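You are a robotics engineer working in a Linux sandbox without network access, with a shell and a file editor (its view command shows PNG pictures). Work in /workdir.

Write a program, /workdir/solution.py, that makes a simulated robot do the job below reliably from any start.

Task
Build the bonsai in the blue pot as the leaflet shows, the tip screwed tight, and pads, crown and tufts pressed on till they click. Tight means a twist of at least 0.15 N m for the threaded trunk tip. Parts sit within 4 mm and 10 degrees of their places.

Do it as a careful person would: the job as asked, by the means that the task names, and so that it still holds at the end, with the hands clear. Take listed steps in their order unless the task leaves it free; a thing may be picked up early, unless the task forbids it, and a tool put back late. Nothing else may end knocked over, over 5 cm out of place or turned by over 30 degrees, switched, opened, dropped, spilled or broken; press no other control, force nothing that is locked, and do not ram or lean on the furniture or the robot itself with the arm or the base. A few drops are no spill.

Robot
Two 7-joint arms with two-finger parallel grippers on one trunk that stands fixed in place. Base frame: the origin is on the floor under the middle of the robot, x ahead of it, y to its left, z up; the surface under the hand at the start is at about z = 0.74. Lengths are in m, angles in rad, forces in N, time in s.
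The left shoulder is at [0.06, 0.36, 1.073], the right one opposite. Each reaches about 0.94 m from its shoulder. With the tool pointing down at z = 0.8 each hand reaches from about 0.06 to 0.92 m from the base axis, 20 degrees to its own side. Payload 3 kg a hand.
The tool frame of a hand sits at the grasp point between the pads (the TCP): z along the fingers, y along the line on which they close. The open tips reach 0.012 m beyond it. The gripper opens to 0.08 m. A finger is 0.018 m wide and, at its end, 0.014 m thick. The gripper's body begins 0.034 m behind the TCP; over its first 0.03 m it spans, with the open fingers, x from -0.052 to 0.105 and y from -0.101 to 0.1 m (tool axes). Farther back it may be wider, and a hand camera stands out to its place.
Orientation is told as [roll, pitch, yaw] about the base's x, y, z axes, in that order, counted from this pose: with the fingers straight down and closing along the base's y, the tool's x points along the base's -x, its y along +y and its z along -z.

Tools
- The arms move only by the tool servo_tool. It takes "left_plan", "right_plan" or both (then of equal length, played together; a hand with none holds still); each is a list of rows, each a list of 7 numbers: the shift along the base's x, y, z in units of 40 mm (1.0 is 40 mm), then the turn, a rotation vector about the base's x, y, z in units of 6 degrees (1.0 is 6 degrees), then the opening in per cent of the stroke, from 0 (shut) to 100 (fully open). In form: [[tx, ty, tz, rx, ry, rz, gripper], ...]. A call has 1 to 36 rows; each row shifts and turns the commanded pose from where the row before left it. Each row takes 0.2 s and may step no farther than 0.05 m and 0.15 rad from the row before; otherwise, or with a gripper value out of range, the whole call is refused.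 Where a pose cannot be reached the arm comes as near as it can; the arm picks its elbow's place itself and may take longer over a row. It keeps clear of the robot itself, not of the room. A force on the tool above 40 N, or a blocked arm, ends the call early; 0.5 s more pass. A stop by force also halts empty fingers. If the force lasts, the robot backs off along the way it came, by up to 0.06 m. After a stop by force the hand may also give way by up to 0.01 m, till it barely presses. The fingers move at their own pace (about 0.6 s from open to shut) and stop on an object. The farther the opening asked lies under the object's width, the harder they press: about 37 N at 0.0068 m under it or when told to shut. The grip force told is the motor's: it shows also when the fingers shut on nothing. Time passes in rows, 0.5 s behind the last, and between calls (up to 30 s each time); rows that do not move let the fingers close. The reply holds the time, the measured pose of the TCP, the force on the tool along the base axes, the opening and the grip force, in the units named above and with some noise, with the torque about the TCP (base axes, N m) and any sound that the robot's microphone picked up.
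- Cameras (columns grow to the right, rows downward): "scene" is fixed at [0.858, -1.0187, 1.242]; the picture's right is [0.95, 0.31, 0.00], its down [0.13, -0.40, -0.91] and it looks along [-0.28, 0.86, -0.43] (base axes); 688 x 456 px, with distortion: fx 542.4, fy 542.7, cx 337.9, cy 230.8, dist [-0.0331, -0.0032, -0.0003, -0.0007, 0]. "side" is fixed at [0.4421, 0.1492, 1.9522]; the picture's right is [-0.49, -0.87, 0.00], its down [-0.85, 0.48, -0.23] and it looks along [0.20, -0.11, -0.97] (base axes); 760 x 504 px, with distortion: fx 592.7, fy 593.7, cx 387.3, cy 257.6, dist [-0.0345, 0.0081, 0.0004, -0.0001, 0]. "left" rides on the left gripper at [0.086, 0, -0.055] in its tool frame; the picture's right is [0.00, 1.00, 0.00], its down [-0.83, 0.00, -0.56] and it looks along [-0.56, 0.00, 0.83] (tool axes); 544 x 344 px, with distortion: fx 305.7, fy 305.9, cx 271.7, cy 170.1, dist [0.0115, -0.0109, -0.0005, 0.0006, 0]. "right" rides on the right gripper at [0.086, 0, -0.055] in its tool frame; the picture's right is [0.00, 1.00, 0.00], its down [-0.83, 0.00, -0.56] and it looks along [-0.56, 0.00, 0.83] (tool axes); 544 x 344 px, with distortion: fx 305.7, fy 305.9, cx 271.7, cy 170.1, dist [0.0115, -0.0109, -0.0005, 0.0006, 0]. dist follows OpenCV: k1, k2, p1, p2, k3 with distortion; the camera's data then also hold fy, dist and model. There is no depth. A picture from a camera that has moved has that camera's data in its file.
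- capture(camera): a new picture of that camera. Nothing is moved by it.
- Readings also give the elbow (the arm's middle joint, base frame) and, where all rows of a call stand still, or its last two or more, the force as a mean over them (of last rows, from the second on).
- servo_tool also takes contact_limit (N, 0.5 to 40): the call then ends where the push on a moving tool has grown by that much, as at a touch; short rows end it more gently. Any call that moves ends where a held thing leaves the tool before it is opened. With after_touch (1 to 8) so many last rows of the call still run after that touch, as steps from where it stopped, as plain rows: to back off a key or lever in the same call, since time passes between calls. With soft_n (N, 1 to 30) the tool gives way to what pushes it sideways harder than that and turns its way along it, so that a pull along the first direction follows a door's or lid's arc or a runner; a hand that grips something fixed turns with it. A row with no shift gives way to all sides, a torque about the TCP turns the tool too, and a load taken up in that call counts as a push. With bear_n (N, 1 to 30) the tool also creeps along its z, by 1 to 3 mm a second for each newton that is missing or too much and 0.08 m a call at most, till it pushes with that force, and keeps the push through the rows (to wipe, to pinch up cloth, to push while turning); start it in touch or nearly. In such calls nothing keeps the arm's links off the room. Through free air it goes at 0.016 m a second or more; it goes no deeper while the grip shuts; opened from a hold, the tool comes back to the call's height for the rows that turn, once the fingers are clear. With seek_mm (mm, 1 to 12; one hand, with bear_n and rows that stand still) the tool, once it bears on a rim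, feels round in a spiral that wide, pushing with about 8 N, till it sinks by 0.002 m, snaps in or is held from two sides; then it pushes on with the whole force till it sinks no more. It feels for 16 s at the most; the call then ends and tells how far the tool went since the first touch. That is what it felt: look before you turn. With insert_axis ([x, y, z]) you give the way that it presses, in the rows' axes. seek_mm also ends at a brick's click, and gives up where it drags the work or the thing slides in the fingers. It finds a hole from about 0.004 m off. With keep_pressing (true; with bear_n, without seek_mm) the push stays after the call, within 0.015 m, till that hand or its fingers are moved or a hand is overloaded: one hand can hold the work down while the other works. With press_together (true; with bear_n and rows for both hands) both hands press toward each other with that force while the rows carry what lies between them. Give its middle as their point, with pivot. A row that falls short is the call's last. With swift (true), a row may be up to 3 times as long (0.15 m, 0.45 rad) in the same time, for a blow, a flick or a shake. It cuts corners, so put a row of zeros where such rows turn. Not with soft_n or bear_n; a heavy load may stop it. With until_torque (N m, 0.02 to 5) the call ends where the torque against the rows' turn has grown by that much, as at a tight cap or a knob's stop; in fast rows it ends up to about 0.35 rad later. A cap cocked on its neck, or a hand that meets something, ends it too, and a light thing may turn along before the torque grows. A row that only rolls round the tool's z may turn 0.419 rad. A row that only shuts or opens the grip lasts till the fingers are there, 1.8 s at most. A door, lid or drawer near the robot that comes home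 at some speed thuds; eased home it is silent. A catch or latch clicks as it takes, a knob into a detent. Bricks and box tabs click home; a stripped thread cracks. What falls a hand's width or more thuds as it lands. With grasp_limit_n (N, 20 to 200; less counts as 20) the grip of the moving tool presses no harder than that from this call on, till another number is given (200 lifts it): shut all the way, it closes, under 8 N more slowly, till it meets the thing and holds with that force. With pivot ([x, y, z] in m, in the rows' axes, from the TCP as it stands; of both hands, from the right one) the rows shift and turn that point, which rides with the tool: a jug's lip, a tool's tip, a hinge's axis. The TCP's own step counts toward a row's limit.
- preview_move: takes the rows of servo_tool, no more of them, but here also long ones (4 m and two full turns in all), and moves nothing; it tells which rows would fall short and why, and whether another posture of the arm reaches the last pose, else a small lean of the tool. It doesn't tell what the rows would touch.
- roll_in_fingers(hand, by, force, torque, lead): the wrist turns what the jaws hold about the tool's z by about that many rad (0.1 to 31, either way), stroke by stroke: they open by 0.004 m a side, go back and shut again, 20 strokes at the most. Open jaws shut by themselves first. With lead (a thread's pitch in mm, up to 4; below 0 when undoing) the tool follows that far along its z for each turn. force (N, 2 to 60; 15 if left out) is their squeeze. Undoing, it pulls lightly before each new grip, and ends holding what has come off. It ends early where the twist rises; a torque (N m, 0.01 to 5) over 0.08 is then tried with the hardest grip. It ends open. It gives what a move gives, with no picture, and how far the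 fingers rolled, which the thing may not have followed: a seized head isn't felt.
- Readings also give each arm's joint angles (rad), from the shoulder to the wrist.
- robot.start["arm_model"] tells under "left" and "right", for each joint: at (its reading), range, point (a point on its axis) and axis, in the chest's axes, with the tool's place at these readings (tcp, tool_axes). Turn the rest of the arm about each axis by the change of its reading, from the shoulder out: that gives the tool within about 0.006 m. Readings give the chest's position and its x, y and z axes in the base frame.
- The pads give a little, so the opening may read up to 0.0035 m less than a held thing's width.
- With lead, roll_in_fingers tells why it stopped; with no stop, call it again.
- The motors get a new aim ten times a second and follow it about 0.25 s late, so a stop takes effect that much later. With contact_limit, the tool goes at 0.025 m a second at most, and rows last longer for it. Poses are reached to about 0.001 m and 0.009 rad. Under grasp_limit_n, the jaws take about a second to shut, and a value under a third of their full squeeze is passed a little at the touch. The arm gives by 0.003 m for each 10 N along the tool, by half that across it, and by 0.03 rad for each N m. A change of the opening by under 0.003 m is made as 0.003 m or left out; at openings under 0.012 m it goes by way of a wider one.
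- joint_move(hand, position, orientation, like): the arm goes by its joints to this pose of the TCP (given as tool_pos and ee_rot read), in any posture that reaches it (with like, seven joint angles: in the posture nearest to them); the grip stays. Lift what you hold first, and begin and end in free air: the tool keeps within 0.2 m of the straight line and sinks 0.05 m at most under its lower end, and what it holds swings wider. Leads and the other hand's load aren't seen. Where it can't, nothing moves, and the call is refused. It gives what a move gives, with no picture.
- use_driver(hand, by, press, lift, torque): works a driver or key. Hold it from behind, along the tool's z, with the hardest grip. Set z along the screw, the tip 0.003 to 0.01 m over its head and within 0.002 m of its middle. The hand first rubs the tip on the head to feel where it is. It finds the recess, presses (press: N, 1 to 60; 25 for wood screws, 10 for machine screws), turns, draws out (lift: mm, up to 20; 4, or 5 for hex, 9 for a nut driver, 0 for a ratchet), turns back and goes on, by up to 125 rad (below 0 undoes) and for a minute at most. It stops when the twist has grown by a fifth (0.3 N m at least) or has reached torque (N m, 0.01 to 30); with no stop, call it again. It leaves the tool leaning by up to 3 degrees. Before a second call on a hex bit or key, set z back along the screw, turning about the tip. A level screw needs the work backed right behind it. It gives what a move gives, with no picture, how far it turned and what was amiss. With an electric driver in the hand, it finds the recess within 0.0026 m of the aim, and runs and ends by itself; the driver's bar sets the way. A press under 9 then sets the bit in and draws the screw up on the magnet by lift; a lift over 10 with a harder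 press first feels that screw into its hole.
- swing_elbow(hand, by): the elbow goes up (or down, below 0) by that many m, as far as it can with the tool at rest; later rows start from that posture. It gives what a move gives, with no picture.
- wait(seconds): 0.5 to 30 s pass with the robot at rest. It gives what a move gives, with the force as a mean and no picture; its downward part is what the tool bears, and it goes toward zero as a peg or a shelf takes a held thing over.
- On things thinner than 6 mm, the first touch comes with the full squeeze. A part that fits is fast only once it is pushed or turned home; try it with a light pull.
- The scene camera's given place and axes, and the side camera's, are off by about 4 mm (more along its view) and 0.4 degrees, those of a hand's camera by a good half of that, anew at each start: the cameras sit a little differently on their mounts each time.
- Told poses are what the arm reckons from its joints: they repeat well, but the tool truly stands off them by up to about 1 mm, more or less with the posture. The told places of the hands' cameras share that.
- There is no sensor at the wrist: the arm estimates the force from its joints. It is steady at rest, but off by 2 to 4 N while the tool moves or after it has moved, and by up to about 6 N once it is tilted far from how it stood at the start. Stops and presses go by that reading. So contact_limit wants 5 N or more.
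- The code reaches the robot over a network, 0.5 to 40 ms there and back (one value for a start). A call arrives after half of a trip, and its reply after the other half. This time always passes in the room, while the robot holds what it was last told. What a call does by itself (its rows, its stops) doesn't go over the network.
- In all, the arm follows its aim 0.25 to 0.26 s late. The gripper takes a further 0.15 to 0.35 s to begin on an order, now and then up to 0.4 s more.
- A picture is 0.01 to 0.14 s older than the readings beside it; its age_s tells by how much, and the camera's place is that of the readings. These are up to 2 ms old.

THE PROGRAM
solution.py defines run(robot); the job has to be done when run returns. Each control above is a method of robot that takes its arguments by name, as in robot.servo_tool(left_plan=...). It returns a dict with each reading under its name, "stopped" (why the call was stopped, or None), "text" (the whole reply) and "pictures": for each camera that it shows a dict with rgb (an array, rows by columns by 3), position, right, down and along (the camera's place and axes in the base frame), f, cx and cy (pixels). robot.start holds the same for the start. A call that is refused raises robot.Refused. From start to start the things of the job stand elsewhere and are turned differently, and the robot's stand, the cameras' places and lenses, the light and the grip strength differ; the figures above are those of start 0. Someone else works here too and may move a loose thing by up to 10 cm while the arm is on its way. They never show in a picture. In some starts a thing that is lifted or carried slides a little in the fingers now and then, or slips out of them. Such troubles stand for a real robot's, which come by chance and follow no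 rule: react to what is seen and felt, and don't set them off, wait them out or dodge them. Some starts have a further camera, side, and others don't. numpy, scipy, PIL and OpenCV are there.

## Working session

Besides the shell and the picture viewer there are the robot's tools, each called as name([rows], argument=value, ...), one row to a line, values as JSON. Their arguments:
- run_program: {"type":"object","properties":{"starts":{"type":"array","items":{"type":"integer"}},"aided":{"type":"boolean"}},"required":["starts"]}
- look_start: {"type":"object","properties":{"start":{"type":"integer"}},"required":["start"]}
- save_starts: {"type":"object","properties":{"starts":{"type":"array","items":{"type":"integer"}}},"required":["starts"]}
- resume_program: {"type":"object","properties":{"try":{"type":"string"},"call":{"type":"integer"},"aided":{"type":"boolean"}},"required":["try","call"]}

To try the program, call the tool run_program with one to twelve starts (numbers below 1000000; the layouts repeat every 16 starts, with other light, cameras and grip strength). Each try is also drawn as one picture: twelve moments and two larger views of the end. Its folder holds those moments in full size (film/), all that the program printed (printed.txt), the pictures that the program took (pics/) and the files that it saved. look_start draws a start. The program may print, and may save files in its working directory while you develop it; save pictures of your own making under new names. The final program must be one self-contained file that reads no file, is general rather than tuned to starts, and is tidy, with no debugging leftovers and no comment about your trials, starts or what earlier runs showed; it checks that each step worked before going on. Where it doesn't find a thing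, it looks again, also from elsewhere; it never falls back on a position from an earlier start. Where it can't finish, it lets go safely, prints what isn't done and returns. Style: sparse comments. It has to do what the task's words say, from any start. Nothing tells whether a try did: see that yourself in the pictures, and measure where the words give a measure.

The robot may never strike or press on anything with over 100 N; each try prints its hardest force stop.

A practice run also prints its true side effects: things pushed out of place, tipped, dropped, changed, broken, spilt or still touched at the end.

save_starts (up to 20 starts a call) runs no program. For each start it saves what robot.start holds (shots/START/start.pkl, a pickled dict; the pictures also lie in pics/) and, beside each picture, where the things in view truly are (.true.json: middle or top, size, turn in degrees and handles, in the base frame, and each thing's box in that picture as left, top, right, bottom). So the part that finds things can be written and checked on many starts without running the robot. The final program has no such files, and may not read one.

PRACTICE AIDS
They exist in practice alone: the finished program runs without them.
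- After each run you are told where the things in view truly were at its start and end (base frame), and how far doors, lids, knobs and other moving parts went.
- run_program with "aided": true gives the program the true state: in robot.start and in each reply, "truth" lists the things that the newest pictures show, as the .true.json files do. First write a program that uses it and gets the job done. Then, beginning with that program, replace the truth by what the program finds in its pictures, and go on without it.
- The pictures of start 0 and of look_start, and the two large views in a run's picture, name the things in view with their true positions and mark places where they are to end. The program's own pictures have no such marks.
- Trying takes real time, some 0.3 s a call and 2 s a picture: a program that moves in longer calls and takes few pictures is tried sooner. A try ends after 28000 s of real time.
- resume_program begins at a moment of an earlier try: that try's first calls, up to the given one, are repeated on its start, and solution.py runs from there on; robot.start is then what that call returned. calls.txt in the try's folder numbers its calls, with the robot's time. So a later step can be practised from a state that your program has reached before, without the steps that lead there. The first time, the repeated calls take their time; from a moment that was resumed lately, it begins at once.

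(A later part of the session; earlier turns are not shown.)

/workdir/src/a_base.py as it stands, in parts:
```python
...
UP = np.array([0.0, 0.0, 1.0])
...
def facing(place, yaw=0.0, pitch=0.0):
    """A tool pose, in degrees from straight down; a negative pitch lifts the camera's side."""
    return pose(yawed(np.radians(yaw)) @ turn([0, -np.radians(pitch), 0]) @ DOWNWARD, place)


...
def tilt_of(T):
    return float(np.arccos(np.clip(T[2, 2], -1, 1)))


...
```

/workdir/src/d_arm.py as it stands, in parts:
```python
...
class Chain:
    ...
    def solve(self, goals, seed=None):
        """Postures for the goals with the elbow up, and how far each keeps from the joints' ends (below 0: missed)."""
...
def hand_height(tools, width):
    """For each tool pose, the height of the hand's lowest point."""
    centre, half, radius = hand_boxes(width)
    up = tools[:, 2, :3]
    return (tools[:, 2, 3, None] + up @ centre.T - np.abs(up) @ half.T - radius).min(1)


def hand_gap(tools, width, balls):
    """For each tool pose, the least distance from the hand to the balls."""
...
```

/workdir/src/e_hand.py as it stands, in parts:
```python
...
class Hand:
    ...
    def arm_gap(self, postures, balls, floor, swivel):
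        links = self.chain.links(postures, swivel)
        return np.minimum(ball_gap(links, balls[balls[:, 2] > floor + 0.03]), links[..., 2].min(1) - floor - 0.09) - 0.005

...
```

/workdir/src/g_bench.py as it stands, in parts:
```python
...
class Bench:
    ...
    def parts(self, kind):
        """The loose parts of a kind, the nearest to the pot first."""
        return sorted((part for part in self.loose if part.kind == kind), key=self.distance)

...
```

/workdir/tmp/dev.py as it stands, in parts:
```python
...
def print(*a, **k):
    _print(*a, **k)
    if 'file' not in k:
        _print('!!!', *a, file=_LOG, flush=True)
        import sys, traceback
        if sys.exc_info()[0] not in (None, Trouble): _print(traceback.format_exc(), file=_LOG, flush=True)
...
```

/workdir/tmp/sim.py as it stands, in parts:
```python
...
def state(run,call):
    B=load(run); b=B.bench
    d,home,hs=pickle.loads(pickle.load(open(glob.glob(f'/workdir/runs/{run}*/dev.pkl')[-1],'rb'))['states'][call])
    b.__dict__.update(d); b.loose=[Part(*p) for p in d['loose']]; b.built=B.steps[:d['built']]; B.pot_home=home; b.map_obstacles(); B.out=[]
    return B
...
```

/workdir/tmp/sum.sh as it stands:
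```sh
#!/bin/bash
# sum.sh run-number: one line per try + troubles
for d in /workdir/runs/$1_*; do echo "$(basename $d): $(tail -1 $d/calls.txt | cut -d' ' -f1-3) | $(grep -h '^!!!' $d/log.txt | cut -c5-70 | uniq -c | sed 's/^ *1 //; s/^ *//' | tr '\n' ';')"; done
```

```bash
cd /workdir; bash tmp/sum.sh 055 | cut -c1-200; cat tmp/lg.sh; cut -c1-230 runs/055_start126/log.txt | head -90
```

```text
055_start126: 491 925.9 s | large rock: the small rock slipped out;10 small rock: no grasp takes the small rock to its place;Not done: small rock, tuft, tuft, red section, yellow section, blu;
055_start127: 621 1193.9 s | The bonsai is built.;
055_start128: 675 1278.3 s | The bonsai is built.;
055_start129: 613 1185.5 s | white section: the white slipped out;The bonsai is built.;
055_start130: 594 1129.0 s | The bonsai is built.;
055_start131: 611 1205.2 s | The bonsai is built.;
055_start132: 744 1501.1 s | The bonsai is built.;
055_start133: 587 1135.7 s | The bonsai is built.;
055_start134: 729 1395.8 s | orange section: the orange slipped out;2 pad on the yellow section: the pad slipped out;The bonsai is built.;
055_start135: 633 1209.0 s | The bonsai is built.;
055_start136: 661 1228.2 s | large rock: the orange is not where it was;crown on the tip: the crown slipped out;The bonsai is built.;
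055_start137: 600 1166.5 s | pad on the yellow section: the pad is not where it was;The bonsai is built.;
#!/bin/bash
grep -v -E "elbow|\] pot |\]    (pot|built|gripped) " /workdir/runs/$1*/log.txt | sed -E "s/\('pad', [-0-9]+, [-0-9]+, 0\),? ?//g; s/ drop 0 / /; s/; the commanded pose is now the measured one//; s/  +/ /g" | cut -c1-${2:-230}
[64|7|c40]     elbow 2 right [-0.0, -0.9, -0.36, 2.77, -0.3, 1.26, -0.14] [-0.26, -0.85, -0.14, 2.77, -0.11, 1.22, -0.32]
[81|11|c48] pot [645.5  20.5 740.6] z[0.0, 0.0, 1.0] h-90.0 mounts [array([ 0.6,  2.3, -4.8,  0.2, -3.1,  3.2,  1.5]), array([-0.5, -1.8, -0.7, -1.5,  0.3, -2.7, -0.3])]
[81|11|c48] loose 20 [('crown', 603, -353, 0), ('pad', 760, -468, 0), ('pad', 640, -130, 0), ('pad', 470, -410, 0), ('pad', 868, -93, 0), ('pad', 443, -223, 0), ('pad', 753, -158, 0), ('pad', 620, -270, 0), ('pad', 538, -228, 0), 
[81|30|c48] >> shift_pot [0. 0. 0.]mm [0. 0. 0.]deg
[81|30|c48] >> make_room 
[81|35|c48] >> move_aside ('small rock', array([780.9,  29.2]))
[81|42|c48] >> move_aside ('white', array([762.6, 133.6]))
[81|42|c48] plan white left cost 0.21 lean -15 w 32 at [0.  0.  2.5] drop 0 from [764.2 133.4 756.5] z[-0.12, -0.23, -0.97] h-118.8 to [434.  -51.3 757. ] z[-0.13, 0.22, -0.97] h120.0
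[113|42|c50]    part [21] [-0.1 -0.1  1.3]mm [0.4 0.3 0.3]deg share 0.98 n218 last 0.98 n218
[115|42|c53]    part [21, 22] [-0.1 -0.2  0.4]mm [-0.3  0.2 -0. ]deg share 0.98 n529 last 0.98 n311
[122|42|c58]   took white w 0.0303 grip 24.2
[170|52|c89] pot [645.5  20.6 740.7] z[-0.0, -0.0, 1.0] h-90.0 mounts [array([ 0.6,  2.3, -4.8,  0.2, -3.1,  3.2,  1.5]), array([-0.5, -1.8, -0.7, -1.5,  0.3, -2.7, -0.3])]
[170|52|c89] loose 20 [('crown', 600, -353, 0), ('pad', 760, -468, 0), ('pad', 470, -410, 0), ('pad', 640, -130, 0), ('pad', 443, -223, 0), ('pad', 868, -93, 0), ('pad', 753, -158, 0), ('pad', 620, -270, 0), ('pad', 538, -228, 0),
[170|54|c89] >> move_aside ('small rock', array([781.1,  29.1]))
[170|101|c89] plan small rock left cost 3.44 lean -15 w 22 at [-4.  0.  8.] drop 0 from [778.7  29.8 762.1] z[-0.14, -0.29, -0.95] h-155.2 to [452.4 160.7 762.2] z[-0.04, 0.32, -0.95] h57.0
[210|101|c93]    part [35] [-0.8 -0.3 -0. ]mm [-0. -0. -0.]deg share 0.90 n41 last 0.90 n41
[213|102|c97]    part [35, 36] [0.3 0.1 0. ]mm [-0. -0. -0.]deg share 0.92 n100 last 0.93 n59
[221|102|c102]   took small rock w 0.0198 grip 24.8
[221|103|c103]     left stopped: stopped in row 8 (left hand): the held thing left the tool; the commanded pose is now the measured one | heard thud F [2.8, -0.6, 0.3] w 0.0 z 0.9828 []
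[224|103|c103]     travel left [ 320.4 -131.3  175.3]mm [ -1.2  -1.5 143.5]deg ik [0.56, 0.31, -0.03, 2.43, -0.43, 0.65, -1.21] real [0.28, 1.01, 0.18, 0.75, 0.16, 1.42, 0.74]
!!! large rock: the small rock slipped out
[248|103|c121]     elbow 3 left [-0.21, -0.85, -0.19, 2.77, -0.15, 1.23, -0.28] [-0.21, -0.85, -0.19, 2.77, -0.15, 1.23, -0.28]
[260|110|c133] inspect small rock [951.7 185.6 740.6] z[-0.0, 0.0, 1.0] h-0.0 False True 48
[260|110|c133] pot [645.6  20.7 740.7] z[-0.0, -0.0, 1.0] h-90.0 mounts [array([ 0.6,  2.3, -4.8,  0.2, -3.1,  3.2,  1.5]), array([-0.5, -1.8, -0.7, -1.5,  0.3, -2.7, -0.3])]
[260|110|c133] loose 20 [('crown', 603, -353, 0), ('pad', 760, -468, 0), ('pad', 640, -130, 0), ('pad', 470, -410, 0), ('pad', 443, -223, 0), ('pad', 868, -93, 0), ('pad', 753, -155, 0), ('pad', 620, -270, 0), ('pad', 538, -228, 0
[260|116|c133] >> shift_pot [0. 0. 0.]mm [0. 0. 0.]deg
[260|116|c133] >> make_room 
[260|118|c133] >> move_aside ('small rock', array([951.7, 185.6]))
[260|127|c133] == 0 large rock
[260|135|c133] plan large rock left cost 0.58 lean -8 w 36 at [0.  0.  7.5] drop 0 from [487.8  51.8 766.9] z[-0.14, 0.03, -0.99] h167.8 to [612.3 -44.8 804.5] z[-0.11, -0.08, -0.99] h-141.7
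[296|135|c137]     elbow 3 right [-0.19, -0.86, -0.2, 2.77, -0.16, 1.23, -0.28] [-0.2, -0.86, -0.2, 2.77, -0.16, 1.23, -0.27]
[300|136|c139]    part [49] [1.3 0.6 0. ]mm [-0.  0.  0.]deg share 0.71 n66 last 0.71 n66
[302|136|c141]    part [49, 50] [-0.4 -0.3 -0. ]mm [-0. -0.  0.]deg share 0.70 n162 last 0.71 n96
[311|136|c148]   took large rock w 0.0339 grip 24.7
[314|136|c150]    held [51] [ 2.2 -0.9 -2.1]mm [-0.1  0.1 -0. ]deg share 0.98 n101 last 0.98 n101
[314|136|c150]    pot [51] [-0.1 -0.7 -0.3]mm [ 0.  0. -0.]deg share 0.94 n580 last 0.94 n580
[315|136|c152]    held [52] [ 3.7 -1.1 -3.8]mm [-0.1  1.2 -0. ]deg share 0.92 n91 last 0.92 n91
[315|136|c152]    pot [51, 52] [-0.1 -0.1  0.4]mm [ 0.1  0.  -0. ]deg share 0.96 n1180 last 0.98 n600
[319|136|c155]   lowered to 9.1 (asked -2) off [ 0.6 -0.5  9.1]mm [-0.2 -0.   0.1]deg F [1.3, 1.1, 2.6] w 0.0339
[320|136|c157]    held [53] [-0.9  0.2  1.2]mm [ 0.  -1.1 -0. ]deg share 0.94 n100 last 0.94 n100
[322|136|c159]   lowered to 8.5 (asked -2) off [1.6 0.4 8.5]mm [0.5 0.2 0. ]deg F [0.1, 0.3, 5.1] w 0.0339
[324|136|c161]    held [54] [-1.   0.1  0.8]mm [ 0.  -0.7 -0. ]deg share 0.94 n99 last 0.94 n99
[326|136|c163]   lowered to 8.3 (asked -2) off [ 3.7 -0.1  8.3]mm [-0.2 -0.   0.1]deg F [1.3, -0.3, 3.8] w 0.0339
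[327|136|c165]    held [55] [-0.6  0.2  1.1]mm [ 0.  -0.9 -0. ]deg share 0.94 n100 last 0.94 n100
[330|136|c167]   lowered to 6.7 (asked -2) off [1.  0.8 6.7]mm [-0.3  0.1  0. ]deg F [2.1, -0.6, 2.7] w 0.0339
[331|136|c169]    held [56] [-0.9  0.1  1.4]mm [-0.  -0.9 -0. ]deg share 0.95 n100 last 0.95 n100
[335|136|c173]   lowered to 7.4 (asked -2) off [2.4 3.1 7.4]mm [0.  0.5 0.1]deg F [0.3, -0.1, 3.7] w 0.0339
[336|136|c175]    held [57] [-0.6 -0.   0.9]mm [-0.  -0.9 -0. ]deg share 0.93 n100 last 0.93 n100
[341|136|c179]   lowered to 0.2 (asked -2) off [-0.8  1.1  0.2]mm [-0.3 -0.1  0. ]deg F [3.9, -1.8, 6.9] w 0.0339
[344|136|c181] >> confirm 
[344|136|c182]    pot [58] [-0.2  0.5  0.2]mm [0. 0. 0.]deg share 0.96 n651 last 0.96 n651
[344|136|c182]    built [58] [-0.2  0.6  0.2]mm [-0. -0.  0.]deg share 0.86 n88 last 0.86 n88
[344|136|c182] == 1 medium rock
[344|148|c182] plan medium rock right cost 0.78 lean -0 w 28 at [0.  0.  7.5] drop 0 from [420.6  29.3 763. ] z[-0.0, 0.0, -1.0] h147.0 to [673.1 -53.6 800.6] z[0.0, 0.0, -1.0] h-90.0
[364|149|c185]     elbow 2 left [-0.05, -0.89, -0.32, 2.77, -0.26, 1.24, -0.18] [-0.38, -0.84, -0.04, 2.77, -0.03, 1.21, -0.39]
[369|149|c187]    part [59] [-2.2  1.2  0. ]mm [-0.  0. -0.]deg share 0.81 n57 last 0.81 n57
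[370|149|c189]    part [59, 60] [-0.5 -0.   0.1]mm [ 0.  0. -0.]deg share 0.89 n141 last 0.94 n83
[380|149|c197]   took medium rock w 0.0255 grip 25.1
[388|150|c201]    held [61] [ 0.7 -0.1 -0.6]mm [-0.   0.3 -0. ]deg share 1.00 n71 last 1.00 n71
[388|150|c201]    pot [61] [ 0.2 -0.4  0.4]mm [0. 0. 0.]deg share 0.95 n550 last 0.95 n550
[391|150|c205]    held [62] [ 0.7 -0.3 -0.8]mm [-0.1  0.5 -0. ]deg share 1.00 n69 last 1.00 n69
[391|150|c205]    pot [61, 62] [0.1 0.1 0.2]mm [0.  0.  0.1]deg share 0.87 n1035 last 0.83 n486
[396|150|c209]   lowered to -1.0 (asked -2) off [ 0.3 -0.1 -1. ]mm [-0.1 -0.   0.1]deg F [0.5, 2.3, 3.6] w 0.0255
[399|150|c211] >> confirm 
[399|150|c212]    pot [63] [0.2 0.1 0.2]mm [ 0. -0. -0.]deg share 0.77 n507 last 0.77 n507
[399|150|c212]    built [63] [ 0.5 -0.1 -1.2]mm [ 0.  0. -0.]deg share 0.96 n72 last 0.96 n72
[399|150|c212] == 2 small rock
[399|150|c212] >> move_aside ('small rock', array([951.7, 185.6]))
!!! small rock: no grasp takes the small rock to its place
[421|151|c226]     elbow 3 left [0.05, 0.43, 0.48, 1.47, -0.07, 1.51, 0.52] [0.05, 0.43, 0.48, 1.48, -0.07, 1.51, 0.52]
[439|158|c242] inspect small rock [951.4 184.5 740.6] z[-0.0, 0.0, 1.0] h-0.0 False True 75
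[439|158|c242] pot [645.9  20.5 740.4] z[-0.0, -0.0, 1.0] h-89.9 mounts [array([ 0.6,  2.3, -4.8,  0.2, -3.1,  3.2,  1.5]), array([-0.5, -1.8, -0.7, -1.5,  0.3, -2.7, -0.3])]
[439|158|c242] loose 18 [('crown', 603, -353, 0), ('pad', 758, -468, 0), ('pad', 470, -410, 0), ('pad', 640, -130, 0), ('pad', 865, -93, 0), ('pad', 443, -223, 0), ('pad', 753, -155, 0), ('pad', 620, -270, 0), ('pad', 538, -228, 0
[439|162|c242] >> shift_pot [0. 0. 0.]mm [0. 0. 0.]deg
[439|162|c242] >> make_room 
[439|168|c242] == 2 small rock
[439|168|c242] >> move_aside ('small rock', array([951.4, 184.5]))
!!! small rock: no grasp takes the small rock to its place
[489|176|c268] inspect small rock [951.2 184.6 740.6] z[-0.0, 0.0, 1.0] h-0.0 False True 87
[489|176|c268] pot [645.6  20.4 740.8] z[-0.0, -0.0, 1.0] h-89.9 mounts [array([ 0.6,  2.3, -4.8,  0.2, -3.1,  3.2,  1.5]), array([-0.5, -1.8, -0.7, -1.5,  0.3, -2.7, -0.3])]
[489|176|c268] loose 18 [('crown', 600, -353, 0), ('pad', 760, -468, 0), ('pad', 470, -410, 0), ('pad', 640, -130, 0), ('pad', 753, -158, 0), ('pad', 868, -95, 0), ('pad', 443, -223, 0), ('pad', 620, -270, 0), ('pad', 538, -228, 0
[489|179|c268] >> shift_pot [0. 0. 0.]mm [0. 0. 0.]deg
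[489|179|c268] >> make_room 
[489|186|c268] == 2 small rock
[489|186|c268] >> move_aside ('small rock', array([951.2, 184.6]))
!!! small rock: no grasp takes the small rock to its place
[539|194|c294] inspect small rock [951.4 185.9 740.6] z[-0.0, 0.0, 1.0] h-0.0 False True 99
[539|194|c294] pot [645.6  20.5 740.8] z[-0.0, -0.0, 1.0] h-89.8 mounts [array([ 0.6,  2.3, -4.8,  0.2, -3.1,  3.2,  1.5]), array([-0.5, -1.8, -0.7, -1.5,  0.3, -2.7, -0.3])]
[539|194|c294] loose 18 [('crown', 600, -353, 0), ('pad', 758, -468, 0), ('pad', 640, -130, 0), ('pad', 470, -410, 0), ('pad', 443, -223, 0), ('pad', 868, -93, 0), ('pad', 620, -270, 0), ('pad', 753, -155, 0), ('pad', 538, -228, 0
[539|197|c294] >> shift_pot [0. 0. 0.]mm [0. 0. 0.]deg
```

View /workdir/runs/055_start126/film.png

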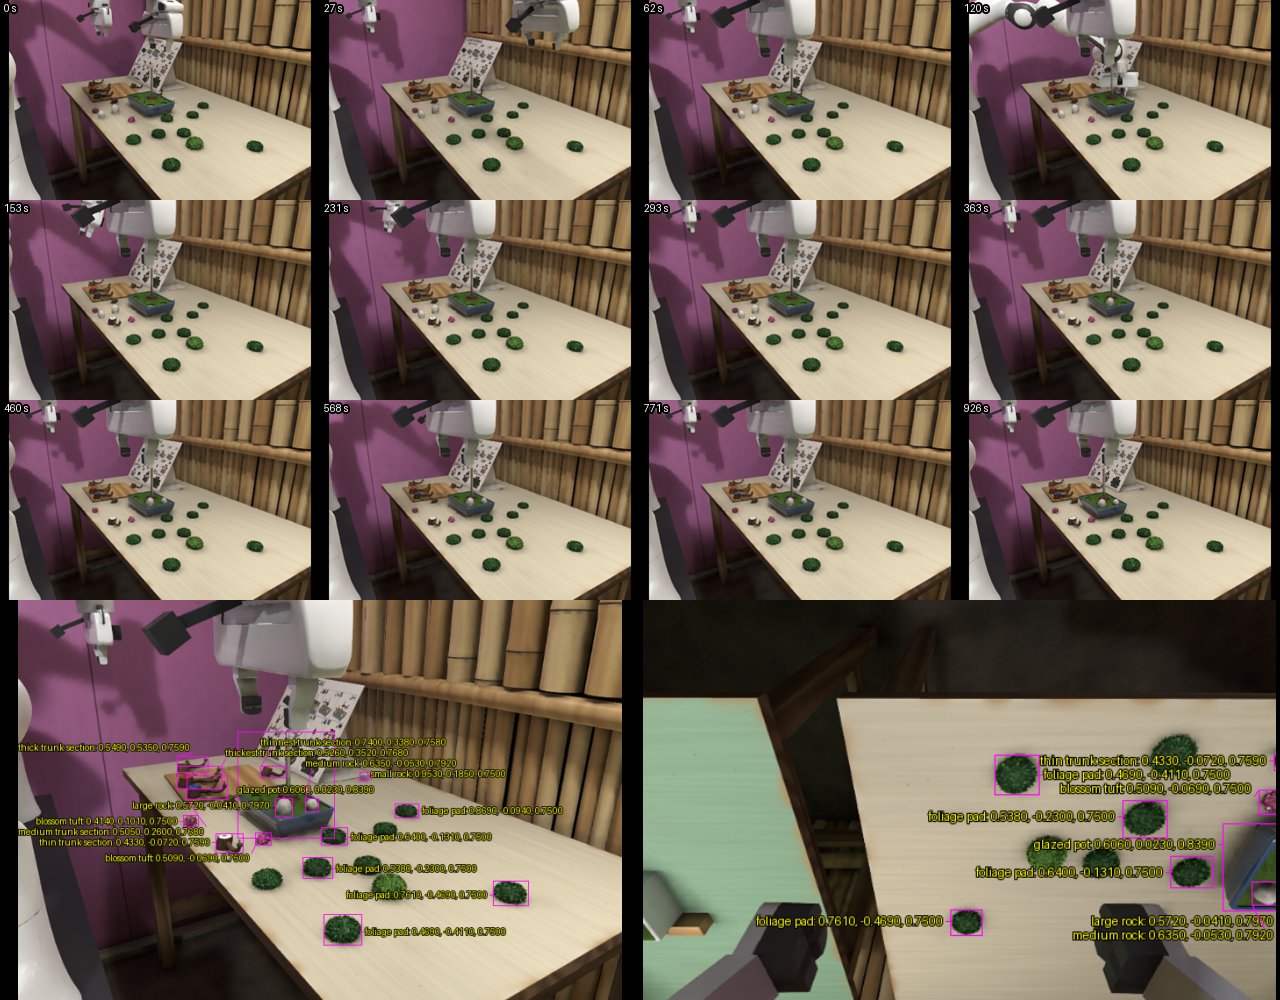

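```bash
cd /workdir; cat src/h_plan.py src/d_arm.py
```

```text
# ---------------------------------------------------------------- choosing how to carry a part

# the height on a part's axis at which the pads close, and its width there, in mm
GRIPS = {"large rock": (19, 36), "medium rock": (15, 28.5), "small rock": (13, 22.5), "tuft": (9, 28), "pad": (9, 51.5),
         "crown": (11, 57.5), "tip": (9, 26.5), "red": (14, 41), "yellow": (14, 37.5), "blue": (14, 35),
         "white": (14, 32), "orange": (14, 29.5)}
COLLAR_WIDTH, ROD_WIDTH, STUD_WIDTH = 0.013, 0.009, 0.007
PLAY_TO_PICK, PLAY_TO_LEAVE = 0.009, 0.005
HIGH, LOW = 0.11, 0.045  # heights to look from
APART = 0.12  # between the hands before and after a handover
LEANS = (0, -15, 15, -28, 28, -41)


def grip_point(kind):
    height = GRIPS[kind][0]
    foot, top = np.array(SECTIONS[kind][:2])[:, :2] if kind in SECTIONS else np.zeros((2, 2))
    return np.r_[foot + (top - foot) * height / SECTION_HEIGHT, height] * MM


class Hold:
    """A part's pose in the tool frame, its width there, and how far above its seat the hand has to let it go."""

    def __init__(self, cost, T, width, drop=0.0):
        self.cost, self.T, self.width, self.drop = cost, T, width, drop


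def holds_at(point, width, turns, leans, touches):
    """Holds of a point; `touches` are where it meets the pads, as the tool's x and z in mm."""
    for lean, (x, z), (cost, R) in product(leans, touches, turns):
        R = turn([0, np.radians(lean), 0]) @ DOWNWARD @ R
        yield Hold(cost + abs(lean) / 90 + (abs(x) + z - 2.5) / 12, pose(R, np.array([x, 0, z]) * MM - R @ point), width)


def round_holds(kind, rough):
    leans = [8, 15, 22, 29, 36, 43, 49, 55, *range(65, 146, 10), 130, 140] + [155, 168] * rough
    leans = [0, *(s * lean for lean in leans for s in (-1, 1))] + [180] * rough
    turns = [(0.0, np.eye(3))] + [(1.0, turn([roll, 0, 0])) for roll in (-0.2, 0.2) if rough]
    touches = [(0, 2.5), (0, 5), (0, 7.5), (-4, 8), (4, 8)] + [(0, 10.5)] * (rough and kind in LEAFY)
    return holds_at(grip_point(kind), GRIPS[kind][1] * MM, turns, leans, touches)


def askew_holds():
    """Holds of the lying tip at any turn of the hand, even end to end."""
    for T in YAWS:
        R = T[:3, :3] @ turn([0, TIP_LEAN, 0])
        middle, span = UP * 0.013, MODELS["tip"].points @ R[1]
        middle = middle + R[1] * ((span.min() + span.max()) / 2 - middle @ R[1])
        yield from holds_at(middle, np.ptp(span), [(0.6 + 2 * abs(R[1, 2]), R)], (*LEANS, -35, -47),
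                            [(0, 2.5), (0, 5), (0, 8)])


def section_holds(kind, rough):
    # a slanted trunk tips in jaws that close along its slant
    slants = np.abs(YAWS[:, 1, :2] @ np.subtract(*SECTIONS[kind][:2])[:2])
    turns = [(0.1 * slant + (slant > 1.8), T[:3, :3]) for slant, T in zip(slants, YAWS) if rough or slant < 1.8]
    groups = [(holds_at(grip_point(kind), GRIPS[kind][1] * MM, turns, LEANS, [(0, 2.5), (0, 5), (0, 8), (0, 11)]),
               twig_balls(kind))]
    for nodes in SECTIONS[kind][3] if rough else ():
        collar = np.r_[nodes[-1][:2], PEG_FOOT - 1.5] * MM
        groups.append((holds_at(collar, COLLAR_WIDTH, [(1.5, T[:3, :3]) for T in YAWS], LEANS, [(0, 7)]), BALLS[kind]))
    for group, body in groups:
        for hold in group:
            tools = np.array([shifted(inverse(hold.T), UP * rise) for rise in (0, 0.012, 0.03)])
            if hand_gap(tools, hold.width + PLAY_TO_PICK, body).min() > 0.0025:
                yield hold


def backs_out(hold, balls):
    """Whether the opened hand can leave a hold backward, past these balls in the part's frame."""
    tools = np.array([backed(inverse(hold.T), by) for by in (0, 0.012, 0.025, 0.045)])
    return all(hand_gap(tool[None], hold.width + PLAY_TO_PICK, balls)[0] > 0.002 for tool in tools)


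def twig_holds(kind):
    """Holds of a twig from any side."""
    for nodes, i in product(SECTIONS[kind][3], (4, 6, 8)):
        line, radii = twig_line(nodes)
        along = align(line[i + 1] - line[i - 1], (1, 0, 0))
        rolls = np.radians(np.arange(0, 360, 10))
        turns = [(2.5, yawed(flip) @ turn([roll, 0, 0]) @ along) for flip in (0, np.pi) for roll in rolls]
        for hold in holds_at(line[i] * MM, 2 * radii[i] * MM, turns, (0, -28, 28, -50), [(0, 7), (0, 9)]):
            if backs_out(hold, BALLS[kind]):
                yield hold


def drop_of(hold, entry):
    """How far a section is above its seat when the rod through it comes near the hand."""
    depths = np.arange(0.03, entry, 0.003)
    tools = np.array([shifted(inverse(hold.T), -UP * depth) for depth in depths]).reshape(-1, 4, 4)
    blocked = depths[hand_gap(tools, OPEN, balls_at([0, 0, 0], 0.0055)) < 0.002]
    return entry - blocked[0] + 0.003 if len(blocked) else 0.0


@cache
def holds(kind, entry=None):
    """The ways to hold a part for a seat with that entry, or else just to move it aside; the best first."""
    options = list((section_holds if kind in SECTIONS else round_holds)(kind, entry is None))
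    if entry is None:
        options += askew_holds() if kind == "tip" else twig_holds(kind) if kind in SECTIONS else []
    elif kind in SECTIONS:
        for hold in options:
            hold.drop = drop_of(hold, entry)
            hold.cost += hold.drop / 0.05
    elif kind == "tip":
        for hold in options:
            hold.cost += 0.6 * (hold.T[0, 2] < 0 and hold.T[2, 2] > -0.6)  # the camera would look from below
    else:
        options = [hold for hold in options if hand_height(inverse(hold.T)[None], hold.width + PLAY_TO_PICK)[0] > 0.0015]
    return sorted(options, key=lambda hold: hold.cost)


def swinging_holds(kind):
    """Holds of a twig's collar that close round the rod's axis."""
    options = []
    for x, y, _ in (nodes[-1] for nodes in SECTIONS[kind][3]):
        turns = [(abs(off), yawed(off + flip - heading((x, y)))) for off in (0, -0.3, 0.3) for flip in (0, np.pi)]
        options += holds_at(np.array([x, y, PEG_FOOT - 1.5]) * MM, COLLAR_WIDTH, turns, LEANS, [(0, 7)])
    return sorted(options, key=lambda hold: hold.cost)


def pot_holds(built):
    """Holds of the pot by the highest thing that is fast on it: the rod, its stud or the tip."""
    kinds, handle = [step.kind for step in built], (ROD_TOP - 11, ROD_WIDTH, 2.5)
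    if "tip" in kinds:
        handle = ROD_TOP + 12, GRIPS["tip"][1] * MM, 5
    elif "orange" in kinds:
        handle = STUD_TOP - 4, STUD_WIDTH, 8
    height, width, touch = handle
    turns = [(0.2 * (k % 2), yawed(k * np.pi / 2)) for k in range(4)]
    options = holds_at(np.r_[ROD, height] * MM, width, turns, (0, -15, 15, -28), [(0, touch)])
    return sorted(options, key=lambda hold: hold.cost)


def equivalents(kind, T):
    """The poses that a part cannot be told from."""
    if kind in SECTIONS:
        return T[None]
    spins = YAWS if tilt_of(T) < 0.5 else np.vstack([YAWS, YAWS @ pose(yawed(np.radians(5)))])
    return pose(yawed(heading(T[:3, 2])) @ turn([0, tilt_of(T), 0]), T[:3, 3]) @ spins


class Visit:
    """Poses of a part, at one of which the hand is to take or leave it among these obstacles."""

    def __init__(self, poses, balls, floor, play=PLAY_TO_PICK, entry=0.0):
        self.poses, self.balls, self.floor, self.play, self.entry = poses, balls, floor, play, entry

    def costs(self, hand, hold):
        tools = pose(None, UP * hold.drop * (self.entry > 0)) @ self.poses @ inverse(hold.T)
        return hand.rate(tools, hold.width + self.play, self.balls, self.floor, HIGH + max(self.entry - hold.drop, 0))


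class Plan:
    """A hand, its hold, and the part's poses at the first and the last visit."""

    def __init__(self, cost, hand, hold, poses):
        self.cost, self.hand, self.hold, self.start, self.goal = cost, hand, hold, poses[0], poses[-1]


def plan_carry(hands, options, *visits, enough=0.0):
    """The cheapest hand and hold that serve all the visits (or any that cost less than `enough`), or None."""
    best, least = None, np.inf
    for hold, hand in product(options, hands):
        if hold.cost > least - 0.1 or least < enough:
            break
        total, poses = hold.cost, []
        for visit in visits:
            costs = visit.costs(hand, hold)
            total += costs.min()
            poses.append(visit.poses[costs.argmin()])
            if total >= least:
                break
        else:
            best, least = Plan(total, hand, hold, poses), total
    return best


def plan_meeting(giver, first, taker, second, balls, floor):
    """The part's pose in mid-air at which both hands can hold it, facing each other, or None."""
    between = align(first.T[2, :3] - second.T[2, :3], (0, -giver.side, 0))
    poses = np.array([pose(turn([0, roll, 0]) @ between, (x, 0, floor + z))
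                      for roll in np.radians(np.arange(0, 360, 15)) for x in (0.45, 0.55) for z in (0.2, 0.3, 0.4)])
    costs = 3 * (poses[:, 2, 3] - floor)
    for (hand, hold), by in product(((giver, first), (taker, second)), (0, APART)):
        costs += hand.rate(backed(poses @ inverse(hold.T), by), OPEN, balls + [0, 0, 0, 0.03], floor + 0.03, 0)
    return poses[costs.argmin()] if np.isfinite(costs.min()) else None


def plan_handover(hands, kind, pickup):
    """Plans for one hand to pick a part up as it lies and for the other to take it from its top, or None."""
    twigs = twig_balls(kind) if kind in SECTIONS else np.array([[0, 0, -1, 0]])
    standing = [hold for hold in holds(kind) if hold.cost < 1 and hold.T[2, 2] < -0.7 and backs_out(hold, twigs)
                and hand_height(inverse(hold.T)[None], hold.width + PLAY_TO_PICK)[0] > 0.0015]
    if kind not in SECTIONS:
        standing = [Hold(hold.cost, hold.T @ YAWS[9], hold.width) for hold in standing]
    for first, (giver, taker) in product(sorted(holds(kind), key=lambda hold: hold.cost - 3 * hold.T[2, 2]), (hands, hands[::-1])):
        lift = plan_carry([giver], [first], pickup)
        if not lift or lift.cost > first.cost + 1 or not backs_out(first, twigs):
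            continue
        body = placed(inverse(first.T), hand_balls(first.width + PLAY_TO_PICK))
        for second in standing:
            if first.T[2, :3] @ second.T[2, :3] < 0.2 and backs_out(second, body) and backs_out(
                    first, placed(inverse(second.T), hand_balls(second.width + PLAY_TO_PICK))):
                meeting = plan_meeting(giver, first, taker, second, pickup.balls, pickup.floor)
                if meeting is not None:
                    return lift, Plan(0, taker, second, [meeting])
    return None


# ---------------------------------------------------------------- reach and clearance

class Chain:
    """An arm's kinematics, for many postures at once."""

    def __init__(self, model, chest):
        self.at, self.range = np.array(model["at"]), np.array(model["range"])
        self.axis = unit(np.array(model["axis"]) @ chest[:3, :3].T)
        self.point = apply(chest, model["point"])
        self.tool = chest @ pose(Rotation.from_matrix(np.array(model["tool_axes"]).T).as_matrix(), model["tcp"])
        shoulder, elbow, wrist = self.point[[1, 3, 5]]
        self.wrist, self.span = apply(inverse(self.tool), wrist), norm(elbow - shoulder) + norm(wrist - elbow)

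    def within_reach(self, goals):
        """A quick test: whether the stretched arm is long enough."""
        shoulder = np.einsum("nji,nj->ni", goals[:, :3, :3], self.point[1] - goals[:, :3, 3])
        aside = np.linalg.norm(shoulder[:, :2], axis=1) - norm(self.wrist[:2])
        return np.hypot(aside, shoulder[:, 2] - self.wrist[2]) < self.span

    def forward(self, q):
        """Tool poses, and each joint's axis and a point on it."""
        T = np.tile(np.eye(4), (len(q), 1, 1))
        axes, points, step = np.zeros((len(q), 7, 3)), np.zeros((len(q), 7, 3)), T.copy()
        for j, (axis, point) in enumerate(zip(self.axis, self.point)):
            axes[:, j], points[:, j] = T[:, :3, :3] @ axis, T[:, :3, :3] @ point + T[:, :3, 3]
            step[:, :3, :3] = Rotation.from_rotvec(np.outer(q[:, j] - self.at[j], axis)).as_matrix()
            step[:, :3, 3] = point - step[:, :3, :3] @ point
            T = T @ step
        return T @ self.tool, axes, points

    def solve(self, goals, seed=None):
        """Postures for the goals with the elbow up, and how far each keeps from the joints' ends (below 0: missed)."""
        low, high = self.range.T
        q = np.tile(self.at if seed is None else seed, (len(goals), 1))
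        for _ in range(30):
            T, axes, points = self.forward(q)
            spin = Rotation.from_matrix(goals[:, :3, :3] @ T[:, :3, :3].transpose(0, 2, 1)).as_rotvec()
            miss = np.c_[goals[:, :3, 3] - T[:, :3, 3], 0.3 * spin]
            J = np.concatenate([np.cross(axes, T[:, None, :3, 3] - points), 0.3 * axes], -1)
            drift = -q * [0, 0, 0.3, 0, 0.05, 0, 0]
            rest = miss - np.einsum("nji,nj->ni", J, drift)
            step = drift + (J @ np.linalg.solve(J.transpose(0, 2, 1) @ J + 4e-4 * np.eye(6), rest[..., None]))[..., 0]
            q = q + step / np.maximum(np.abs(step[:, :6]).max(1, keepdims=True) / 0.35, 1)
            q[:, :6] = np.clip(q[:, :6], low[:6] + [0, 0, 0, STRAIGHT, 0, 0], high[:6])
        middle = (low[6] + high[6]) / 2
        q[:, 6] = (q[:, 6] - middle + np.pi) % (2 * np.pi) - np.pi + middle
        slack = np.minimum(q - low - [0, 0, 0, STRAIGHT, 0, 0, 0], high - q).min(1)
        missed = np.linalg.norm(miss, axis=1)
        return np.clip(q, low, high), np.where(missed < 0.002, slack, -missed)

    def links(self, q, swivel):
        """Balls that cover the wrist and the forearm, which may stand that far turned about the tool."""
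        _, axes, points = self.forward(q)
        wrist, elbow, inward = points[:, 5], points[:, 3], -np.sign(self.point[1, 1]) * axes[:, 5]
        centres = np.stack([wrist + (elbow - wrist) * along + inward * aside for along, aside in FOREARM], 1)
        swing = np.cross(axes[:, 6, None], centres - points[:, 6, None]) * swivel
        centres = np.hstack([centres - swing, centres, centres + swing])
        return np.dstack([centres, np.full(centres.shape[:2], 0.057)])


FOREARM = [(0, 0), (0.25, 0), (0.5, 0), (0.75, 0), (0, 0.07), (0.17, 0.07), (0.35, 0.05)]  # share of its length, m inward
STRAIGHT = 0.42  # the elbow's reading, above its lower end, at full stretch
# The hand in the tool frame, as boxes (x0, x1, y0, y1, z0, z1) with a rounding radius, in mm.
HAND_BOXES = [(-20, 20, -101, 101, -45, -34, 0), (-27, 27, -102, 102, -60, -45, 0), (-32, 32, -103, 103, -107, -60, 0),
              (-53, -28, -16, 16, -85, -44, 0), (73, 106, -16, 16, -86, -50, 0), (28, 55, -8, 8, -102, -78, 0),
              (55, 80, -8, 8, -92, -68, 0), (-25, 25, -92, 92, -140, -107, 0), (0, 0, 0, 0, -215, -112, 46)]


def hand_boxes(width):
    """The middles, half sizes and radii of the fingers' and the hand's boxes."""
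    y = width / 2 / MM
    fingers = [(-x, x, *sorted((s * (y + y0), s * (y + y1))), z0, z1, 0) for s in (-1, 1)
               for x, y0, y1, z0, z1 in ((9.5, 0, 15, -10, 12), (10, 4, 21, -20, -10), (11, 8, 27, -34, -20))]
    boxes = np.array(fingers + HAND_BOXES, float) * MM
    return (boxes[:, 1:6:2] + boxes[:, 0:6:2]) / 2, (boxes[:, 1:6:2] - boxes[:, 0:6:2]) / 2, boxes[:, 6]


def hand_balls(width):
    """Points all over the hand, in the tool frame."""
    lattice = np.mgrid[-1:1:3j, -1:1:9j, -1:1:3j].reshape(3, -1).T
    return np.vstack([balls_at(centre + lattice * half, radius) for centre, half, radius in zip(*hand_boxes(width))])


def placed(T, balls):
    return np.c_[apply(T, balls[:, :3]), balls[:, 3]]


def hand_height(tools, width):
    """For each tool pose, the height of the hand's lowest point."""
    centre, half, radius = hand_boxes(width)
    up = tools[:, 2, :3]
    return (tools[:, 2, 3, None] + up @ centre.T - np.abs(up) @ half.T - radius).min(1)


def hand_gap(tools, width, balls):
    """For each tool pose, the least distance from the hand to the balls."""
    centre, half, radius = hand_boxes(width)
    gap = np.full(len(tools), 0.1)
    for i, T in enumerate(tools):
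        local = (balls[:, :3] - T[:3, 3]) @ T[:3, :3]
        near = np.all(np.abs(local - [0.026, 0, -0.125]) < np.array([0.12, 0.145, 0.18]) + balls[:, 3:], 1)
        if near.any():
            outside = np.abs(local[near, None] - centre) - half
            depth = np.linalg.norm(np.maximum(outside, 0), axis=-1) + np.minimum(outside.max(-1), 0)
            gap[i] = (depth - radius - balls[near, 3:]).min()
    return gap


def ball_gap(movers, balls):
    """For each set of moving balls, its least distance to the fixed ones."""
    if not len(balls):
        return np.full(len(movers), 0.1)
    return np.array([(cdist(m[:, :3], balls[:, :3]) - m[:, 3:] - balls[:, 3]).min() for m in movers])
```

```bash
cd /workdir/tmp; cat > q58.py <<'E'
from sim import *
B=state('055_start126',242); b=B.bench
p=b.parts('small rock')[0]; print(p.T.round(3),p.__dict__.keys(), tilt_of(p.T))
h=B.hands[0]; c=h.chain
print('span',c.span,'wrist',c.wrist,'range',c.range.round(2).tolist(),'shoulder',c.point[1],'leaflet',b.leaflet.round(3),'table',b.table)
mid=np.array([.953,.185,.751])
balls=b.balls([p])
for lean in (0,20,30,40,50,55,60,65,70,80):
  for sgn in (-1,1):
    T=np.array([facing(mid+UP*.003,yaw,sgn*lean) for yaw in range(0,360,5)])
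    q,sl=c.solve(T); k=sl.argmax()
    print(sgn*lean,k*5,round(sl[k],3),q[k].round(2).tolist(),'h',(hand_height(T[k:k+1],.03)-b.floor).round(4),'gap',hand_gap(T[k:k+1],.03,balls).round(3),'arm',h.arm_gap(q[k:k+1],balls,b.floor,.15).round(3))
E
python3 q58.py; sed -n '/^class Part/,/^def /p' ../src/f_find.py
```

```text
[[ 1.    0.   -0.    0.95]
 [-0.    1.    0.    0.18]
 [ 0.   -0.    1.    0.74]
 [ 0.    0.    0.    1.  ]] dict_keys(['kind', 'T', 'sure', 'perched']) 0.0005440170225846617
span 0.7194477635194092 wrist [ 0.08  0.02 -0.21] range [[-2.86, 2.86], [-1.73, 1.73], [-2.86, 2.86], [0.1, 3.04], [-2.86, 2.86], [-0.58, 3.12], [-3.65, 2.08]] shoulder [0.06 0.36 1.07] leaflet [[0.81 0.63 0.74]
 [0.97 0.63 1.02]
 [0.8  0.2  0.74]
 [0.96 0.2  1.02]] table (array([ 0.38, -0.62]), array([1.05, 0.66]))
0 260 -0.431 [0.19, 1.72, 0.0, 0.52, -0.0, 1.57, -1.55] h [0.] gap [-0.04] arm [-0.08]
0 260 -0.431 [0.19, 1.72, 0.0, 0.52, -0.0, 1.57, -1.55] h [0.] gap [-0.04] arm [-0.08]
-20 170 -0.205 [0.19, 1.72, -0.01, 0.52, -0.0, 0.97, -3.12] h [-0.] gap [-0.05] arm [-0.07]
20 350 -0.205 [0.19, 1.72, -0.0, 0.52, -0.0, 0.97, 0.02] h [-0.] gap [-0.05] arm [-0.07]
-30 175 -0.131 [0.2, 1.73, -0.04, 0.52, -0.04, 0.72, -2.99] h [-0.] gap [-0.04] arm [-0.08]
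30 350 -0.129 [0.2, 1.73, -0.01, 0.52, -0.01, 0.72, 0.03] h [-0.] gap [-0.05] arm [-0.07]
-40 170 -0.12 [0.2, 1.73, -0.02, 0.52, -0.01, 0.46, -3.11] h [-0.] gap [-0.05] arm [-0.08]
40 350 -0.119 [0.2, 1.73, -0.01, 0.52, -0.01, 0.46, 0.04] h [-0.02] gap [-0.05] arm [-0.08]
-50 170 -0.132 [0.2, 1.73, -0.03, 0.52, -0.01, 0.22, -3.09] h [-0.] gap [-0.05] arm [-0.08]
50 350 -0.132 [0.2, 1.73, -0.03, 0.52, -0.02, 0.22, 0.06] h [-0.04] gap [-0.05] arm [-0.08]
-55 170 -0.115 [0.2, 1.73, -0.04, 0.52, -0.02, 0.13, -3.07] h [-0.] gap [-0.05] arm [-0.08]
55 350 -0.115 [0.2, 1.73, -0.04, 0.52, -0.02, 0.13, 0.07] h [-0.04] gap [-0.05] arm [-0.08]
-60 170 -0.104 [0.19, 1.73, -0.07, 0.52, -0.02, 0.06, -3.04] h [-0.01] gap [-0.05] arm [-0.08]
60 350 -0.104 [0.19, 1.73, -0.07, 0.52, -0.02, 0.06, 0.1] h [-0.05] gap [-0.05] arm [-0.08]
-65 170 -0.103 [0.19, 1.73, -0.14, 0.52, -0.02, -0.01, -2.97] h [-0.02] gap [-0.05] arm [-0.09]
65 350 -0.103 [0.19, 1.73, -0.15, 0.52, -0.02, -0.01, 0.18] h [-0.06] gap [-0.05] arm [-0.09]
-70 165 -0.161 [0.18, 1.73, 0.84, 0.52, -0.05, -0.1, 2.08] h [-0.02] gap [-0.05] arm [-0.04]
70 325 -0.167 [0.14, 1.73, 0.51, 0.52, 1.09, 0.35, -1.77] h [-0.07] gap [-0.05] arm [-0.06]
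-80 165 -0.165 [0.22, 1.73, -0.07, 0.52, 2.86, 0.2, 0.34] h [-0.03] gap [-0.05] arm [-0.07]
80 15 -0.169 [0.26, 1.73, -0.38, 0.52, -1.57, 0.49, 2.08] h [-0.08] gap [-0.03] arm [-0.12]
class Part:
    """A loose part; it is not `sure` where it may have tumbled, and `perched` where it lies on the pot."""

    def __init__(self, kind, T, sure=True, perched=False):
        self.kind, self.T, self.sure, self.perched = kind, T, sure, perched

    @property
    def tumbled(self):
        return self.kind != "tip" and tilt_of(self.T) > (0.7 if self.kind in SECTIONS else 0.25)

    @property
    def astray(self):
        """Whether it has to be put on the table the right way up before it can be built in."""
        return self.perched or self.tumbled

    @property
    def model(self):
        return BARE_MODELS[self.kind] if self.kind in SECTIONS and self.tumbled else MODELS[self.kind]

    @property
    def rests(self):
        """The tilts to put it down at, the best first; from a small one it rocks onto its foot."""
        if self.kind == "tip":
            return [TIP_LEAN * (tilt_of(self.T) > 1.2)]
        return [0, 0.25, 0.5] if self.tumbled else [0]


def find_parts(grid, views, hidden, floor_at, wanted, known=()):
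```

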